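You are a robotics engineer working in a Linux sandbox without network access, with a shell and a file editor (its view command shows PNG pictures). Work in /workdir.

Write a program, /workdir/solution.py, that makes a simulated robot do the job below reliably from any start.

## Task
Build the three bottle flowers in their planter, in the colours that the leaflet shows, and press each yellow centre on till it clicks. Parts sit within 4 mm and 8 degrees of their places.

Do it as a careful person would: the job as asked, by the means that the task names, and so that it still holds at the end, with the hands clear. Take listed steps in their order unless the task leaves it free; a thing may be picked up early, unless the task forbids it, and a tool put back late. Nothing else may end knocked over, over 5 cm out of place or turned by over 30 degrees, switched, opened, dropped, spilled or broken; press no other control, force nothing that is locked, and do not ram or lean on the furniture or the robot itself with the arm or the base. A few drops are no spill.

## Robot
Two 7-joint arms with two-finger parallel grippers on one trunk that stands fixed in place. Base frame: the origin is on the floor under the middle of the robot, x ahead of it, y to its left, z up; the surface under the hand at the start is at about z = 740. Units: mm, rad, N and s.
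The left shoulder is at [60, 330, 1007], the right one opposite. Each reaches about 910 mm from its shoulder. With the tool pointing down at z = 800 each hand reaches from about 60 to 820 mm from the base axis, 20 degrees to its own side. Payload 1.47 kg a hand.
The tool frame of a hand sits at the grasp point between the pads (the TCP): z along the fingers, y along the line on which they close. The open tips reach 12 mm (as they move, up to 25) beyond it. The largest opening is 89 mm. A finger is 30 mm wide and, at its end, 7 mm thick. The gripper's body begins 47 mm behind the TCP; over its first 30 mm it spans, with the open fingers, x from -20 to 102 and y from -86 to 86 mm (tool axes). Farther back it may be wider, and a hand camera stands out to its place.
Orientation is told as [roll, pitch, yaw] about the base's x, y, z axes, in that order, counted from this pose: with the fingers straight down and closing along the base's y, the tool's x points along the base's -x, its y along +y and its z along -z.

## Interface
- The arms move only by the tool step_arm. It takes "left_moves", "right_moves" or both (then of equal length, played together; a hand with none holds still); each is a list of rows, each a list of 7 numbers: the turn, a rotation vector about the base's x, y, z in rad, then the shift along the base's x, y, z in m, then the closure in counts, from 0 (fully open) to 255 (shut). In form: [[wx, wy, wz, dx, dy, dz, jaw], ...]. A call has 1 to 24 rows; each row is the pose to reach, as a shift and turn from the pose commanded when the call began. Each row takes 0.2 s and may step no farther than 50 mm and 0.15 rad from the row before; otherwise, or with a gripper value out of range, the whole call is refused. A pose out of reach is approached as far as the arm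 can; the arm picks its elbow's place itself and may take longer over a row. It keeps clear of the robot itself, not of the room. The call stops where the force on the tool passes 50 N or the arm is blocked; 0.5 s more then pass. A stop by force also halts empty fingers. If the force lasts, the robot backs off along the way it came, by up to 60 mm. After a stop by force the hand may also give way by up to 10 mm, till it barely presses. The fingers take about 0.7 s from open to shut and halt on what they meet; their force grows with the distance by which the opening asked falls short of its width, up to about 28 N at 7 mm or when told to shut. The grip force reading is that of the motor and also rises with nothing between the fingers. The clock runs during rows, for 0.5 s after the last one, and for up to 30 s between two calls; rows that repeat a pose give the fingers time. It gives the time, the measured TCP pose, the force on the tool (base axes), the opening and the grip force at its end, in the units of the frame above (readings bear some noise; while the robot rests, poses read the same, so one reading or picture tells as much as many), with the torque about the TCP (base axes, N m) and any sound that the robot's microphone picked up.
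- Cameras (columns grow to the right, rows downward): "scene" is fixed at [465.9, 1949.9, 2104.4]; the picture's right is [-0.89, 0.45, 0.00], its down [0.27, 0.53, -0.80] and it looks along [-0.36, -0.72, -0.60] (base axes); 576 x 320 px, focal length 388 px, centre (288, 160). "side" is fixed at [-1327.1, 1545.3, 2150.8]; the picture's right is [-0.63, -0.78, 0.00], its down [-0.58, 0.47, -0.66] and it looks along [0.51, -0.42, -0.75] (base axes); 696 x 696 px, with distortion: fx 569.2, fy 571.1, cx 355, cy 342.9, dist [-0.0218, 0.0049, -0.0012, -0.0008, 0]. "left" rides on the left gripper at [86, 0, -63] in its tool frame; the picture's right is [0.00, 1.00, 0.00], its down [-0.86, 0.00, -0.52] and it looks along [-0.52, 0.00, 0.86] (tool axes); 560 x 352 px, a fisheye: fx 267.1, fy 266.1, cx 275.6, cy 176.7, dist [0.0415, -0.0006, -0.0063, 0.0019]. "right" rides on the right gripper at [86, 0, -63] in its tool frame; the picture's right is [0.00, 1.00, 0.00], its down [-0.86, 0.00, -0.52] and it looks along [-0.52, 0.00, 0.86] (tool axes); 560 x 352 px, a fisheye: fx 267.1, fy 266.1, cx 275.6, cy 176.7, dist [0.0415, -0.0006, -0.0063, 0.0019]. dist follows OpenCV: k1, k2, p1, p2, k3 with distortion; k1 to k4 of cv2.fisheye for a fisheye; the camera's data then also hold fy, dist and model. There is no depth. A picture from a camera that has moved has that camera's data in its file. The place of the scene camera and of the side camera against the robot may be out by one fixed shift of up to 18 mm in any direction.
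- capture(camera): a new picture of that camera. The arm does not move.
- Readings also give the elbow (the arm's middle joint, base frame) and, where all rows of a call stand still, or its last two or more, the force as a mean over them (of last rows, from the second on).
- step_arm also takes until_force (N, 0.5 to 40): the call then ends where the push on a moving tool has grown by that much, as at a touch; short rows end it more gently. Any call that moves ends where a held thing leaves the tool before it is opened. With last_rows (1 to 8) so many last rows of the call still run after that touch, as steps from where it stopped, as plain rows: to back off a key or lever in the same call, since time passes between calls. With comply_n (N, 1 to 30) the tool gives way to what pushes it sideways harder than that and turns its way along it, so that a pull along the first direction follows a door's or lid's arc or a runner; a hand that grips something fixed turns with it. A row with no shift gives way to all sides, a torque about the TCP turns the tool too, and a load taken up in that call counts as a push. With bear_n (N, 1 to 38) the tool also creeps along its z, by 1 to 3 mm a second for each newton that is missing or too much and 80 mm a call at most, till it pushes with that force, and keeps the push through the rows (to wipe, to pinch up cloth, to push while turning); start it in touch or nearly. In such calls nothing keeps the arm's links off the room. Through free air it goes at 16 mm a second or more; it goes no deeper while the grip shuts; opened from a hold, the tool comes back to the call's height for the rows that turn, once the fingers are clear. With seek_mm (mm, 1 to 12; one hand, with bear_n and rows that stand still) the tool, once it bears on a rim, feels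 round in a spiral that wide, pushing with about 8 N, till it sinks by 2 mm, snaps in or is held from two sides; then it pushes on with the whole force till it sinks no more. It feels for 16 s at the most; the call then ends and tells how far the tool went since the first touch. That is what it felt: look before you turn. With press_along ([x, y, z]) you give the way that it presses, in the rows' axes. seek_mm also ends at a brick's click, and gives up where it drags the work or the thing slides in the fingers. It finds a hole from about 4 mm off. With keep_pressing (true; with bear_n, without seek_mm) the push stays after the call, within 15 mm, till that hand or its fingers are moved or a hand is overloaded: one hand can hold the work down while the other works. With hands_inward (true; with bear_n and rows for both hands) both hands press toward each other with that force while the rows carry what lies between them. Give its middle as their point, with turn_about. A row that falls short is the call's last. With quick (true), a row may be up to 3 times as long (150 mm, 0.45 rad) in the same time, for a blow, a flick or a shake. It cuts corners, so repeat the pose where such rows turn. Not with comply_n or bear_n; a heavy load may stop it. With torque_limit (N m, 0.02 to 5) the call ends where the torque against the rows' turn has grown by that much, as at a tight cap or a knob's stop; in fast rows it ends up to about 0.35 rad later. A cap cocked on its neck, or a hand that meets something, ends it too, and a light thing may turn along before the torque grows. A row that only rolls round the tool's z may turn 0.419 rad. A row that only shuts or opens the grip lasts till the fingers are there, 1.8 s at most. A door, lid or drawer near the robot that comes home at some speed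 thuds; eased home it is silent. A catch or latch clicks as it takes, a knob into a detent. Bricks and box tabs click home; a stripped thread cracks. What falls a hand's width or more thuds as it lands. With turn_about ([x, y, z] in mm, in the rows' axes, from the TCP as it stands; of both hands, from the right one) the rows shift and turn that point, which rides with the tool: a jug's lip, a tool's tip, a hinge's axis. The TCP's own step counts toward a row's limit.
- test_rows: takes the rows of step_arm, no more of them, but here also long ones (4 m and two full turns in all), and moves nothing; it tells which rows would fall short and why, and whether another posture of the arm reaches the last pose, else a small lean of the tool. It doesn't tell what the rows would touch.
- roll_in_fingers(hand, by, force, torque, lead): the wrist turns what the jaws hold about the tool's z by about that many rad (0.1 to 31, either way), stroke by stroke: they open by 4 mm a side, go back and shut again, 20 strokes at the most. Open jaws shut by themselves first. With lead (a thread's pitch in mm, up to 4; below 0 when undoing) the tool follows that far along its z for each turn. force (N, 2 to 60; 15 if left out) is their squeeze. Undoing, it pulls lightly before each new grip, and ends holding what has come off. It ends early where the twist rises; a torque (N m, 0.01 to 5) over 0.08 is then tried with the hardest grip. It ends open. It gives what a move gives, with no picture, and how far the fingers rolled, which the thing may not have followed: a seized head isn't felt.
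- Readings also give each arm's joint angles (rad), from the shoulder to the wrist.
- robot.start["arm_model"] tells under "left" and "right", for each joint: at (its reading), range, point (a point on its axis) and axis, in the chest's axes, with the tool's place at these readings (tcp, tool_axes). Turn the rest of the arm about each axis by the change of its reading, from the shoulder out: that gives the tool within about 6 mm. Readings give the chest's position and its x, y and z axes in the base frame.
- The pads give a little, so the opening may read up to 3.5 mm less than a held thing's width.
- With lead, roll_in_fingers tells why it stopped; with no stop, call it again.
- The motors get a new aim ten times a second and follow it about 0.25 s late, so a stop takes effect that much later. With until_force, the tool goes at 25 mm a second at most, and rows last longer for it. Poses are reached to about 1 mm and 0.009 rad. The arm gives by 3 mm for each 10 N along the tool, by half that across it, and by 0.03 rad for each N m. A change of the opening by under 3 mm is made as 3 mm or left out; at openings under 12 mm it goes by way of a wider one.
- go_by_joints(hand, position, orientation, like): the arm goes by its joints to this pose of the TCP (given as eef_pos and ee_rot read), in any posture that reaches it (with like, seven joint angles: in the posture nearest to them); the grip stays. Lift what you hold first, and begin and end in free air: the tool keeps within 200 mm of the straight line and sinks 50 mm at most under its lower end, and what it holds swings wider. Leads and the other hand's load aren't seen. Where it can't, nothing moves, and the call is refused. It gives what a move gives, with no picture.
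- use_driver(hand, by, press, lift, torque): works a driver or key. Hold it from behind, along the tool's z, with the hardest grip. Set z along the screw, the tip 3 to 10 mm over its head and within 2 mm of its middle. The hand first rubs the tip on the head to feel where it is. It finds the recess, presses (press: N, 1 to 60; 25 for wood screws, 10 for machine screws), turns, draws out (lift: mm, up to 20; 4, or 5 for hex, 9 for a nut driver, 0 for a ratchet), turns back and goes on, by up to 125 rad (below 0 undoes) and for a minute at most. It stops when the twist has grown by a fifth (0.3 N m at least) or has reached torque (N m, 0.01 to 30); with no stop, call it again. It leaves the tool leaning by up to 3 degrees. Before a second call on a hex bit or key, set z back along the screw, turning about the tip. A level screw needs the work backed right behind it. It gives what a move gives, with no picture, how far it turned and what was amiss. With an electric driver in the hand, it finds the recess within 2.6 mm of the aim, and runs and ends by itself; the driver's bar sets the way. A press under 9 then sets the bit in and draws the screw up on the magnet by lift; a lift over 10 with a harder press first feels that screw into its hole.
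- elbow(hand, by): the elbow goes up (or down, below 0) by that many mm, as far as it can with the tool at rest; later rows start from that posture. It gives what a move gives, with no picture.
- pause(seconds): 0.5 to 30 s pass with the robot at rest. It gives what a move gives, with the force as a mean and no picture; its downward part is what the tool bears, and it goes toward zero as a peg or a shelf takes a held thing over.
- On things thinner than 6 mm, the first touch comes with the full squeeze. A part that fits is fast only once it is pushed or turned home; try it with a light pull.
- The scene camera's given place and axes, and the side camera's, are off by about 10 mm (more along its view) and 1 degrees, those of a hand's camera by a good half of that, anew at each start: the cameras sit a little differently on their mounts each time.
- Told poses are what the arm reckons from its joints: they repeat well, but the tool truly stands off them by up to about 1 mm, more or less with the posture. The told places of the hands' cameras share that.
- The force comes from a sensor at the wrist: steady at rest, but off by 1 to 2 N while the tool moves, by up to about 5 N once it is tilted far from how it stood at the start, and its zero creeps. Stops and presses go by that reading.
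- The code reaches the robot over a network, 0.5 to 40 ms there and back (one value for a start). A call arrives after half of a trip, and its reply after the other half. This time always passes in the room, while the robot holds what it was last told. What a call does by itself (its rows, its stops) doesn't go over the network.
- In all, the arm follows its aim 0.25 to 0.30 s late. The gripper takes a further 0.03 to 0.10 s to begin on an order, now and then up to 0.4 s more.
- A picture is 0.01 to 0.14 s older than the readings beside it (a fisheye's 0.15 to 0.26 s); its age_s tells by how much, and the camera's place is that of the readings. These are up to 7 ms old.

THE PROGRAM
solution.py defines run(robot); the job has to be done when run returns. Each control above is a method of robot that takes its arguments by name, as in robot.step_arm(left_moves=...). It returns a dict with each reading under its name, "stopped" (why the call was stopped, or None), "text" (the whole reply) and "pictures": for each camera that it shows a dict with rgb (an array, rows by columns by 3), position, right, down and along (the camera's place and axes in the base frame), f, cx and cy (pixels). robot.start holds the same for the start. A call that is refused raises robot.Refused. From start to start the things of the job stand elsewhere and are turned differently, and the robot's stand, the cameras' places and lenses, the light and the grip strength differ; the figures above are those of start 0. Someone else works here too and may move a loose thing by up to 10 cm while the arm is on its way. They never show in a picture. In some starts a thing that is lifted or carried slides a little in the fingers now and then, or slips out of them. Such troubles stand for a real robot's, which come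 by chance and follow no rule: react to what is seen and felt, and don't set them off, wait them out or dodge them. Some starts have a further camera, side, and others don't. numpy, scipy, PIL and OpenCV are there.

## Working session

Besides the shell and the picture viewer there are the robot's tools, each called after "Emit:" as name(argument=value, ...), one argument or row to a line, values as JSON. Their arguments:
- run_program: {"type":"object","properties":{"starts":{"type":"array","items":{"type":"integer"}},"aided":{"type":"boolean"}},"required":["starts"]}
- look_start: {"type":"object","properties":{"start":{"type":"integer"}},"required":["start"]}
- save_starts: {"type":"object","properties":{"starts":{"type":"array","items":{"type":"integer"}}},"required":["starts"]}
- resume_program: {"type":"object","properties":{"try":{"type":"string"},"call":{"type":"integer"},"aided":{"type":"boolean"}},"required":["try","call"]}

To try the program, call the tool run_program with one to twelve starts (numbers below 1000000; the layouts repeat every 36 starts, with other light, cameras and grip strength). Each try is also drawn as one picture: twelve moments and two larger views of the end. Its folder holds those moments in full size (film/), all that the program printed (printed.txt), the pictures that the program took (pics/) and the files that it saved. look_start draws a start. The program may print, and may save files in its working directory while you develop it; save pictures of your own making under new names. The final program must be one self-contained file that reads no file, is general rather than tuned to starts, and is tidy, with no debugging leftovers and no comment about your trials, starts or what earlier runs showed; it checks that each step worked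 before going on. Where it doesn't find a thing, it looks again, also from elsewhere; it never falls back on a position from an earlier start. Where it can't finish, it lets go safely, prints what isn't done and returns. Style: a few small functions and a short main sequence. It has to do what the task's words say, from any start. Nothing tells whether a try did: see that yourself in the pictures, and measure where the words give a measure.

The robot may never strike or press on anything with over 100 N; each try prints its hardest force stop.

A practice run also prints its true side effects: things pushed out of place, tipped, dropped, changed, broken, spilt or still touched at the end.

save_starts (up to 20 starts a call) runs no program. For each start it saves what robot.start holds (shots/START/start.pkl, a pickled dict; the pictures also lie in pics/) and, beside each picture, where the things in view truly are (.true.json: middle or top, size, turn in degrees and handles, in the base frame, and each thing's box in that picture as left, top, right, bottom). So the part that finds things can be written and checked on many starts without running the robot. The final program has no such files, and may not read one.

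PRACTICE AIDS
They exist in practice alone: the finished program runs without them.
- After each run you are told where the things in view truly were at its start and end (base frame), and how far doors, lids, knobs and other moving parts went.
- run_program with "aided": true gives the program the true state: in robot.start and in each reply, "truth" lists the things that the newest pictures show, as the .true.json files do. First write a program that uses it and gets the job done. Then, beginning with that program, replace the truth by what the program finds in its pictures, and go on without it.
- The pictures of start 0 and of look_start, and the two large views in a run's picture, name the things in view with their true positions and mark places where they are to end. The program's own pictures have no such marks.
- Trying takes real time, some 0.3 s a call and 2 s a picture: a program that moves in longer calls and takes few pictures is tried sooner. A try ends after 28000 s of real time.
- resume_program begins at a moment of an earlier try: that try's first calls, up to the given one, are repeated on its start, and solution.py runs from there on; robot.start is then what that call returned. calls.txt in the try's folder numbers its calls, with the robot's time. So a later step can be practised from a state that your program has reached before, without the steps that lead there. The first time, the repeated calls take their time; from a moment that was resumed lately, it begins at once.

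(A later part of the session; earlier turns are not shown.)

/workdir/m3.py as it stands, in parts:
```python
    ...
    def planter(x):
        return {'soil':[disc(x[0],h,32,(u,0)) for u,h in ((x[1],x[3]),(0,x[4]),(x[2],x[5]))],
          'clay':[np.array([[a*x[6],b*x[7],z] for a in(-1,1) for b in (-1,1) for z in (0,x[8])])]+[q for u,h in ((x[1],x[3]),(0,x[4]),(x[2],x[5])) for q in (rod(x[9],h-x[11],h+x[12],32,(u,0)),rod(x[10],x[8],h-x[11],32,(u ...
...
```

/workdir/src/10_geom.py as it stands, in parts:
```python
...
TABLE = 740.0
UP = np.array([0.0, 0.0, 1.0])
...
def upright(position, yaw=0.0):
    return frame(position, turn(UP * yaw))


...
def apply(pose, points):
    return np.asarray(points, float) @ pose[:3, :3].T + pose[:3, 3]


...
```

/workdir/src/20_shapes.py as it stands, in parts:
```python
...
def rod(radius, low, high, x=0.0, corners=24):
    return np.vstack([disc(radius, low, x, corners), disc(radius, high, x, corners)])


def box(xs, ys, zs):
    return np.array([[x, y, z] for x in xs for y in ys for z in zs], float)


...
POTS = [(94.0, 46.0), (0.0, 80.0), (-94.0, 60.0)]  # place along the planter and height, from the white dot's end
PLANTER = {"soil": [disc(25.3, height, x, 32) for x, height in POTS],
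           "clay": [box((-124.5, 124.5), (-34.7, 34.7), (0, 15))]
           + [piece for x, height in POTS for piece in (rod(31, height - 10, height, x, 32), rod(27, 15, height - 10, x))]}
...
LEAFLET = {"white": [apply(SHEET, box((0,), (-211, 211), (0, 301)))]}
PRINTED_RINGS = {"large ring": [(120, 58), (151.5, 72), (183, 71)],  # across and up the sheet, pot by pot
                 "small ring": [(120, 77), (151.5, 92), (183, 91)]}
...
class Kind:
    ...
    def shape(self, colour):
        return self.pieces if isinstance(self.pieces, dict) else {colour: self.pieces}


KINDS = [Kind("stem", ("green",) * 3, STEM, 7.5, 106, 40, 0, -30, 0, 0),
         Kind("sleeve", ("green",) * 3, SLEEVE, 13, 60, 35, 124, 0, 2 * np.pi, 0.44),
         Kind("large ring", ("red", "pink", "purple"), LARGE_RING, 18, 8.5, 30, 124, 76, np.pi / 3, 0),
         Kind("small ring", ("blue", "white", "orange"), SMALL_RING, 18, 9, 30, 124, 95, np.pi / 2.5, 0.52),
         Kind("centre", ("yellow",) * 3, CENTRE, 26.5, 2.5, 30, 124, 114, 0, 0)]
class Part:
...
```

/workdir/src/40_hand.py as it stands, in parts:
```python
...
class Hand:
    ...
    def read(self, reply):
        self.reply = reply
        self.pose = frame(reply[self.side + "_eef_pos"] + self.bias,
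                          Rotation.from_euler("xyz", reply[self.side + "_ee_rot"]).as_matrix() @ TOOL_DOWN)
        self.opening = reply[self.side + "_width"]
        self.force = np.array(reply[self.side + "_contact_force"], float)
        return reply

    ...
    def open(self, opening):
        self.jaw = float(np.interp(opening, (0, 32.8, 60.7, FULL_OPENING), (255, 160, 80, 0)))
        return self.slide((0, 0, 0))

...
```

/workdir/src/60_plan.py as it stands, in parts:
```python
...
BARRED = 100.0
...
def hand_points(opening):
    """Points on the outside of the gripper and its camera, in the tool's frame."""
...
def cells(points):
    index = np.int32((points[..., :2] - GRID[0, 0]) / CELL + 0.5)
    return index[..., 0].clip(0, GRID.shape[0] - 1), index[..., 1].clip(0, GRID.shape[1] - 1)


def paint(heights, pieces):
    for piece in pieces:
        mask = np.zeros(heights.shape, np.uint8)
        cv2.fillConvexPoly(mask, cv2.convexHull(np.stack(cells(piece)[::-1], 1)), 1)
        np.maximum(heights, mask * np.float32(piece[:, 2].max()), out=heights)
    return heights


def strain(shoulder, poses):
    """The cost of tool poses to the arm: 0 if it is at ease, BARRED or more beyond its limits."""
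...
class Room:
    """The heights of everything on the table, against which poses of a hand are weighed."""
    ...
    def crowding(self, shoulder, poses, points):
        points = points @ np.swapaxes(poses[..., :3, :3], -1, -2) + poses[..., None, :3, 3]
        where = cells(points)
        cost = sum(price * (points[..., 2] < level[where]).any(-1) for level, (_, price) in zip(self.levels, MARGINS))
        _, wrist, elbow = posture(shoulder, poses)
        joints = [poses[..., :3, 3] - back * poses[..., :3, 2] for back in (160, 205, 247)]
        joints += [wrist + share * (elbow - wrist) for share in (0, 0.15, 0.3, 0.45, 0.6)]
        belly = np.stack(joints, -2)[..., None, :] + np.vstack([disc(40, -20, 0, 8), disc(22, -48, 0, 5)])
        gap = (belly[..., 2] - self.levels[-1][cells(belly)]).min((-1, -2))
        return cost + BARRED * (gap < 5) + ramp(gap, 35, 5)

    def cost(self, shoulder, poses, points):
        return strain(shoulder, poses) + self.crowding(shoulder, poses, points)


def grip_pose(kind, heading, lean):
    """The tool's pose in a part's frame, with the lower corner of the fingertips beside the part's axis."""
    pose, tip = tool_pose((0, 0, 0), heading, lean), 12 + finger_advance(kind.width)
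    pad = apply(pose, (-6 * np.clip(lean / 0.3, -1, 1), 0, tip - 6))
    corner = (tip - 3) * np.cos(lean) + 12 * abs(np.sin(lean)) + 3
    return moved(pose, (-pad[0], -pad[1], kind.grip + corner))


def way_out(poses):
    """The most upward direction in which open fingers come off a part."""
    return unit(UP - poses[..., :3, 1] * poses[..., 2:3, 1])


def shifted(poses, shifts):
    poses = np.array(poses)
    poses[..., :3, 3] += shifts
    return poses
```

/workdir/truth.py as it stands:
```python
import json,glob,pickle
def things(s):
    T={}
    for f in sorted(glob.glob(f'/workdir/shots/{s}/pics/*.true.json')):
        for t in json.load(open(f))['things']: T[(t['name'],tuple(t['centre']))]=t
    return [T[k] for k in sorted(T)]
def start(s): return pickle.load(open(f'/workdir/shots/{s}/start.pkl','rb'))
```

View /workdir/v/a.png

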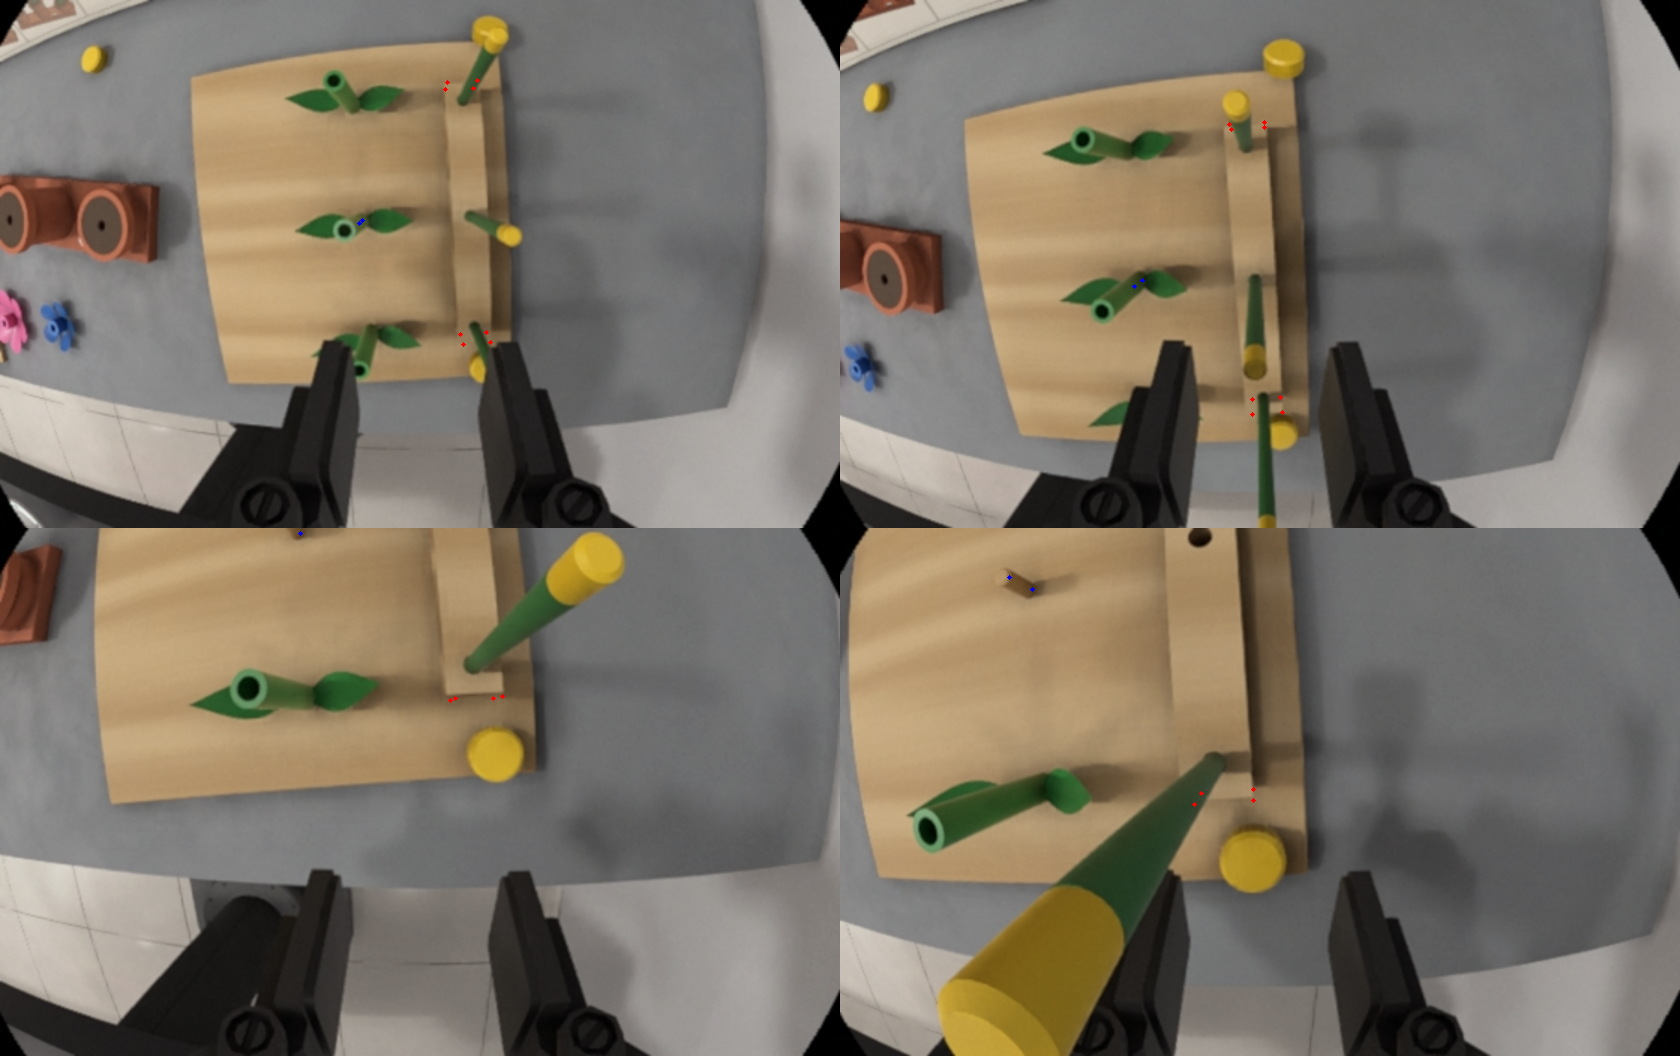

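```bash
cd /workdir; cat >> src/20_shapes.py <<'E'
E
python3 - <<'E'
t=open('/workdir/src/20_shapes.py').read()
t=t.replace('PRINTED_RINGS =','''EASEL = [box((x, x + 10), (-214, 214), (0, min(x + 16, 306 - x, 156) * 1.73)) for x in range(-3, 305, 10)]
RACK_BAR, PEG = box((-101, 101), (-13, 13), (0, 26)), rod(4, 0, 26)
PRINTED_RINGS =''')
open('/workdir/src/20_shapes.py','w').write(t)
E
cat > src/65_table.py <<'E'
# ---------------------------------------------------------------- the work table

HEADINGS = np.arange(60) * np.pi / 30
LEANS = {-0.2: 2.0, 0.0: 0.5, 0.15: 0.15, 0.3: 0.0, 0.45: 0.0, 0.6: 0.15, 0.75: 0.6, 0.95: 4.0, 1.2: 5.0, 1.4: 6.0}


@lru_cache
def all_grips(name):
    kind = next(kind for kind in KINDS if kind.name == name)
    return np.array([[grip_pose(kind, heading, lean) for heading in HEADINGS] for lean in LEANS])


def play_of(kind):
    """How far the fingers open round a part."""
    return kind.width + (9 if kind.period and kind.grip < 20 else 14)


class Table:
    """What is known of the planter, the fixtures and the parts."""

    def __init__(self, planter, leaflet, boards, parts):
        self.planter, self.leaflet, self.parts = planter, leaflet, parts
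        stems = np.array([part.pose[:3, 3] for part in parts if part.kind.name == "stem"])
        line = np.linalg.svd(stems - stems.mean(0))[2][0]
        fixtures = [apply(upright(stems.mean(0), np.arctan2(line[1], line[0])), RACK_BAR)]
        fixtures += [PEG + part.pose[:3, 3] for part in parts if part.kind.name == "sleeve"]
        self.ground = paint(np.float32(TABLE + 9 * boards), fixtures + [apply(leaflet, piece) for piece in EASEL])

    def room(self, without=(), pot=None):
        things = [(PLANTER, self.planter)] + [
            (part.shape, part.pose) for part in self.parts
            if part.pose is not None and part not in without and (pot is None or part.pot != pot)]
        return Room(paint(self.ground.copy(), [apply(pose, piece) for shape, pose in things
                                               for piece in sum(shape.values(), [])]))

    def on_pot(self, pot, height, yaw=0.0):
        return self.planter @ upright((POTS[pot][0], 0, POTS[pot][1] + height), yaw)

    def pick_costs(self, hand, part):
        poses = part.pose @ all_grips(part.kind.name)
        lifted = shifted(poses, way_out(poses) * part.kind.draw)
        return self.room([part]).cost(hand.shoulder, poses, hand_points(play_of(part.kind)), lifted)

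    def place_costs(self, hand, kind, pot, grips):
        poses = self.on_pot(pot, kind.seat, kind.yaw) @ grips
        lifted = shifted(poses, UP * (kind.mouth - kind.seat + 12))
        return self.room(pot=pot).cost(hand.shoulder, poses, hand_points(play_of(kind)), lifted)

    def best_grips(self, hands, parts, pots):
        """For each part and pot: the cost, the hand and the grip of the easiest way to bring them together."""
        kind, best = parts[0].kind, {}
        grips, step = all_grips(kind.name), max(1, round(kind.period / HEADINGS[1]))
        for hand in hands:
            picks = [self.pick_costs(hand, part) + np.array([*LEANS.values()])[:, None] for part in parts]
            for pot in pots:
                place = self.place_costs(hand, kind, pot, grips)
                place = np.tile(place.reshape(len(LEANS), -1, step).min(1), len(HEADINGS) // step)
                for part, pick in zip(parts, picks):
                    index = np.unravel_index(np.argmin(pick + place), pick.shape)
                    way = (pick + place)[index], hand, grips[index]
                    best[part, pot] = min(best.get((part, pot), way), way, key=lambda way: way[0])
        return best
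E
python3 - <<'E'
t=open('/workdir/src/60_plan.py').read()
t=t.replace('''    def cost(self, shoulder, poses, points):
        return strain(shoulder, poses) + self.crowding(shoulder, poses, points)
''','''    def cost(self, shoulder, poses, points, lifted=None):
        """The cost of tool poses, which are approached from the `lifted` ones."""
        cost = np.maximum(strain(shoulder, poses), strain(shoulder, poses if lifted is None else lifted))
        cost[cost < BARRED] += self.crowding(shoulder, poses[cost < BARRED], points)
        return cost
''').replace("gap = (belly[..., 2] - self.levels[-1][cells(belly)]).min((-1, -2))","gap = (belly[..., 2] - self.levels[-1][cells(belly)]).min((-1, -2), initial=np.inf)")
open('/workdir/src/60_plan.py','w').write(t)
E
cat > plan_test.py <<'E'
from dev import *
import truth,time,os
class H:
    def __init__(s,side): s.side=side; s.sign=1 if side=='left' else -1; s.shoulder=np.array([60,330*s.sign,1007.])
hands=[H('left'),H('right')]
NAME={'stem':'stem','sleeve':'sleeve','large ring':'large','small ring':'small','centre':'centre'}
def world(s):
    T=truth.things(s); P=[t for t in T if 'planter' in t['name']][0]; planter=upright([*P['centre'][:2],740],np.radians(P['yaw'])); parts=[]
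    for k in KINDS:
        for c,t in zip(k.colours,[t for t in T if NAME[k.name] in t['name']]):
            p=Part(k,c); p.pose=upright(np.array(t['centre'])-UP*p.height/2,np.radians(t['yaw'])); p.tilt=t['tilt']; parts.append(p)
    return Table(planter,upright(planter[:3,3]+[205,0,0]),np.zeros(GRID.shape[:2]),parts)
if __name__=='__main__':
  for s in map(int,sys.argv[1:]):
    W=world(s); out=[]; t0=time.time()
    for k in KINDS:
        parts=[p for p in W.parts if p.kind is k]; pots=[0,1,2]; o=[]
        while parts:
            B=W.best_grips(hands,parts,pots)
            if k.colours[0]==k.colours[1]: pairs=min((list(zip(parts,pp)) for pp in permutations(pots)),key=lambda prs:sum(min(B[x][0],20) for x in prs))
            else: pairs=[max([(p,q) for q in pots],key=lambda x:B[x][0]) for p in parts]; pairs=[(p,q) for (p,_),q in zip(pairs,pots)] if 0 else [(p,pots[(i+s)%len(pots)]) for i,p in enumerate(parts)]
            part,pot=max(pairs,key=lambda x:B[x][0] if B[x][0]<20 else -B[x][0]); c,h,g=B[part,pot]
            lean=np.arccos(-g[2,2]); o.append('%s%.1f/%.2f'%(h.side[0],c,lean)+(' <<%d,%d pick %.0f'%(*part.pose[:2,3],min(W.pick_costs(x,part).min() for x in hands)) if c>7 else ''))
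            part.pose=W.on_pot(pot,k.seat,k.yaw); part.pot=pot; parts.remove(part); pots.remove(pot)
        out.append(' '.join(o))
    print(s,' | '.join(out),flush=True)
E
export OMP_NUM_THREADS=1; time (python3 plan_test.py $(seq 0 17) > o1.txt 2>&1 & python3 plan_test.py $(seq 18 35) > o2.txt 2>&1; wait); cat o1.txt o2.txt
```

```text
0 r0.0/0.30 r0.0/0.30 r0.0/0.45 | r0.2/0.30 r0.1/0.30 r0.0/0.30 | l0.2/0.30 r0.0/0.30 l0.0/0.30 | r0.5/0.45 l0.1/0.30 l0.0/0.30 | r0.9/0.00 r0.6/0.45 r0.0/0.30
1 r0.0/0.30 r0.0/0.30 r0.0/0.30 | r0.1/0.45 r0.1/0.30 r0.0/0.30 | l0.3/0.30 r0.0/0.30 l0.0/0.30 | l0.3/0.30 r0.2/0.30 l0.2/0.15 | r0.5/0.30 r0.0/0.30 r0.0/0.30
2 r0.4/0.60 r0.0/0.45 r0.0/0.30 | l0.8/0.60 r0.2/0.60 r0.0/0.45 | l0.1/0.30 l0.0/0.45 l0.0/0.30 | l0.1/0.45 l0.1/0.30 l101.1/0.45 <<813,41 pick 101 | r0.2/0.45 l0.1/0.45 r0.0/0.30
3 r0.0/0.30 r0.0/0.30 r0.0/0.30 | r0.1/0.45 r0.1/0.30 r0.0/0.30 | l0.0/0.30 l0.0/0.30 l0.0/0.30 | r0.9/0.60 l0.3/0.30 r0.0/0.30 | r0.2/0.15 l0.1/0.30 r0.0/0.30
4 r0.0/0.30 r0.0/0.30 r0.0/0.45 | r0.2/0.45 r0.2/0.45 r0.1/0.30 | l0.9/0.45 l0.4/0.30 l0.1/0.30 | l0.3/0.45 r0.2/0.30 l0.0/0.30 | r0.2/0.15 r0.1/0.30 r0.1/0.45
5 r0.0/0.30 r0.0/0.30 r0.0/0.30 | r0.1/0.30 r0.1/0.30 r0.0/0.30 | l0.2/0.30 r0.1/0.30 l0.0/0.30 | l0.1/0.30 l0.0/0.30 l0.0/0.30 | r0.7/0.45 r0.3/0.30 r0.2/0.15
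6 r0.0/0.30 r0.0/0.30 r0.0/0.30 | r0.1/0.30 r0.0/0.45 r0.0/0.30 | l0.2/0.30 l0.1/0.45 r0.2/0.15 | l0.2/0.30 l0.1/0.30 l0.0/0.30 | r2.3/0.15 r1.4/0.75 r0.0/0.30
7 r0.2/0.45 r0.0/0.45 r0.0/0.30 | l0.8/0.45 r0.0/0.45 r0.0/0.30 | l0.2/0.30 l0.0/0.45 l0.0/0.30 | l0.4/0.30 r0.1/0.30 l0.0/0.45 | r0.8/0.60 l0.2/0.45 l0.1/0.30
8 r0.0/0.30 r0.0/0.30 r0.0/0.30 | r0.1/0.30 r0.1/0.30 r0.0/0.30 | r0.3/0.30 l0.3/0.30 l0.0/0.30 | l0.3/0.30 l0.3/0.45 r0.0/0.30 | r0.3/0.30 r0.2/0.60 l0.1/0.30
9 r0.0/0.30 r0.0/0.30 r0.0/0.30 | r0.1/0.30 r0.1/0.30 r0.0/0.30 | l0.8/0.45 l0.3/0.30 l0.2/0.30 | l0.7/0.45 l0.6/0.15 r0.2/0.30 | l1.2/0.60 r0.0/0.45 l101.0/0.45 <<717,-146 pick 101
10 r0.0/0.30 r0.0/0.30 r0.0/0.30 | r0.0/0.30 r0.0/0.30 r0.0/0.30 | l1.0/0.45 l0.2/0.30 l0.0/0.30 | l0.4/0.45 l0.2/0.30 r0.1/0.30 | r2.6/0.60 r0.3/0.30 r0.2/0.30
11 r0.0/0.30 r0.0/0.30 r0.0/0.30 | r0.2/0.15 r0.1/0.30 r0.0/0.30 | l0.4/0.30 l0.2/0.30 r0.0/0.30 | l0.2/0.30 l0.1/0.30 l0.0/0.30 | l0.5/0.15 r0.4/0.15 r0.0/0.30
12 r0.0/0.30 r0.0/0.30 r0.0/0.30 | r0.1/0.30 r0.1/0.30 r0.0/0.30 | l0.1/0.30 r0.1/0.30 l0.0/0.30 | r0.5/0.45 r0.2/0.30 l0.0/0.30 | r0.6/0.30 l0.6/0.15 r0.5/0.30
13 r0.0/0.30 r0.0/0.30 r0.0/0.30 | r0.2/0.30 r0.1/0.30 r0.1/0.30 | l0.4/0.30 l0.2/0.30 l0.1/0.30 | l0.3/0.30 l0.1/0.30 r0.1/0.30 | r0.3/0.30 r0.0/0.30 r0.0/0.30
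14 r0.0/0.30 r0.0/0.30 r0.0/0.30 | r0.1/0.30 r0.0/0.30 r0.0/0.30 | l0.7/0.30 l0.2/0.30 l0.0/0.30 | l0.3/0.30 r0.1/0.30 l0.0/0.30 | l1.6/0.75 r1.3/0.75 r0.2/0.30
15 r0.2/0.30 r0.0/0.30 r0.0/0.30 | r1.0/0.30 r0.2/0.15 r0.1/0.30 | l1.7/0.30 l0.4/0.30 l0.0/0.30 | r0.2/0.30 l0.1/0.30 l0.0/0.30 | r0.9/0.30 r0.4/0.15 l0.2/0.45
16 r0.0/0.30 r0.0/0.30 r0.0/0.30 | l0.4/0.30 r0.1/0.30 r0.0/0.30 | l0.4/0.30 l0.1/0.45 r0.0/0.30 | l0.6/0.30 l0.2/0.30 l0.1/0.30 | l0.3/0.30 r0.2/0.30 r0.1/0.30
17 r0.0/0.30 r0.0/0.30 r0.0/0.30 | r0.1/0.30 r0.0/0.30 r0.0/0.30 | l0.4/0.30 l0.4/0.45 l0.0/0.30 | l0.6/0.30 r0.3/0.30 r0.1/0.30 | r0.4/0.30 r0.3/0.45 r0.2/0.15
18 r0.0/0.30 r0.0/0.30 r0.0/0.30 | r0.1/0.30 r0.0/0.30 r0.0/0.30 | l0.4/0.45 r0.1/0.30 l0.0/0.30 | r0.1/0.30 r0.0/0.30 l0.0/0.45 | l1.4/0.60 r0.9/0.60 r0.0/0.30
19 r0.0/0.45 r0.0/0.30 r0.0/0.30 | r0.2/0.45 r0.1/0.30 r0.0/0.30 | l0.3/0.30 r0.1/0.30 l0.0/0.30 | l0.3/0.45 l0.1/0.30 l0.0/0.30 | l0.5/0.15 r0.5/0.45 r0.0/0.30
20 r0.2/0.30 r0.0/0.30 r0.0/0.30 | l0.4/0.30 r0.1/0.30 r0.0/0.30 | l1.1/0.45 r0.4/0.30 l0.0/0.30 | l0.6/0.45 r0.1/0.30 l0.0/0.30 | l1.6/0.75 l0.7/0.30 r0.3/0.60
21 r0.0/0.30 r0.0/0.30 r0.0/0.45 | r0.3/0.45 r0.0/0.45 r0.0/0.30 | l1.2/0.60 r1.4/0.30 r0.0/0.30 | r0.8/0.60 l0.2/0.30 l0.0/0.45 | r5.1/0.95 r0.4/0.30 l0.0/0.30
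22 r0.1/0.30 r0.0/0.30 r0.0/0.30 | l0.1/0.30 r0.0/0.30 r0.0/0.30 | l0.3/0.30 l0.0/0.30 l0.0/0.30 | l1.3/0.60 l0.7/0.45 l0.1/0.30 | l0.7/0.45 r0.2/0.30 l0.1/0.30
23 r0.4/0.60 r0.0/0.30 r0.0/0.45 | l0.3/0.45 r0.2/0.60 r0.0/0.30 | r0.2/0.45 l0.2/0.30 l0.0/0.30 | l2.5/0.15 l1.5/0.45 l0.1/0.30 | r2.4/0.75 r0.8/0.45 l0.1/0.30
24 r0.0/0.30 r0.0/0.30 r0.0/0.30 | r0.1/0.30 r0.0/0.30 r0.0/0.30 | l0.3/0.30 l0.4/0.30 l0.3/0.30 | l0.3/0.30 l0.2/0.15 l0.1/0.30 | r0.3/0.30 l0.0/0.30 r0.0/0.30
25 r0.0/0.30 r0.0/0.30 r0.0/0.30 | r0.1/0.30 r0.0/0.30 r0.0/0.30 | l0.2/0.45 l0.0/0.30 l0.0/0.30 | r0.7/0.45 r0.1/0.30 l0.0/0.45 | r1.4/0.30 l0.7/0.45 r0.3/0.30
26 r0.0/0.30 r0.0/0.30 r0.0/0.30 | r0.0/0.30 r0.0/0.30 r0.0/0.30 | l0.2/0.30 l0.0/0.30 r0.2/0.15 | l2.3/0.60 r0.2/0.30 l0.0/0.30 | r0.4/0.30 r0.3/0.45 r0.2/0.15
27 r0.1/0.45 r0.0/0.30 r0.0/0.30 | l0.1/0.30 r0.0/0.45 r0.0/0.30 | l0.2/0.30 l0.1/0.30 l0.0/0.30 | l0.8/0.00 l0.0/0.30 l0.0/0.30 | r0.4/0.45 l0.2/0.30 r0.0/0.30
28 r0.0/0.30 r0.0/0.30 r0.0/0.30 | r0.1/0.30 r0.0/0.30 r0.0/0.30 | l0.4/0.45 l0.2/0.30 l0.1/0.30 | l0.3/0.45 r0.1/0.30 r0.1/0.30 | r2.3/0.00 l0.3/0.30 r0.2/0.45
29 r0.0/0.45 r0.0/0.30 r0.0/0.30 | l0.3/0.45 r0.0/0.30 r0.0/0.30 | l2.5/0.75 l0.2/0.30 l0.1/0.30 | l0.7/0.45 l0.4/0.30 l0.0/0.30 | l6.4/0.00 r0.2/0.30 r0.0/0.30
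30 r0.1/0.30 r0.1/0.30 r0.0/0.30 | l0.1/0.30 r0.1/0.30 r0.0/0.30 | l0.2/0.30 l0.1/0.30 l0.0/0.30 | r1.0/0.60 l0.4/0.30 r0.4/0.30 | l0.9/0.45 r0.4/0.30 r0.0/0.30
31 r0.1/0.30 r0.0/0.30 r0.0/0.30 | l0.1/0.30 l0.1/0.30 r0.0/0.30 | l0.4/0.30 l0.2/0.30 l0.1/0.30 | r0.6/0.30 r0.2/0.30 l0.0/0.30 | r0.0/0.30 l0.0/0.30 r101.2/0.45 <<659,-31 pick 101
32 r0.0/0.30 r0.0/0.30 r0.0/0.30 | r0.2/0.15 r0.1/0.30 r0.0/0.30 | l0.4/0.30 l0.2/0.30 l0.0/0.30 | r0.2/0.15 l0.1/0.30 l0.1/0.30 | r0.7/0.30 r0.3/0.30 r0.2/0.30
33 r0.3/0.30 r0.0/0.30 r0.0/0.30 | l0.3/0.30 r0.1/0.30 r0.0/0.30 | l0.7/0.30 l0.2/0.30 l0.0/0.30 | r0.8/0.30 l0.2/0.30 r0.1/0.45 | r0.9/0.45 r0.6/0.45 r0.1/0.30
34 r0.0/0.30 r0.0/0.30 r0.0/0.30 | l0.2/0.30 r0.0/0.30 r0.0/0.30 | l0.5/0.30 l0.2/0.30 l0.0/0.30 | l0.9/0.45 r0.5/0.30 l0.1/0.30 | l0.7/0.45 l0.1/0.30 r0.0/0.30
35 r0.0/0.30 r0.0/0.30 r0.0/0.30 | r0.1/0.30 r0.0/0.30 r0.0/0.30 | r0.3/0.30 l0.1/0.30 l0.0/0.30 | r1.1/0.60 l0.1/0.30 l0.0/0.45 | l0.0/0.30 r0.0/0.30 r0.0/0.30
real	3m40.363s
user	6m39.685s
sys	0m19.801s
```

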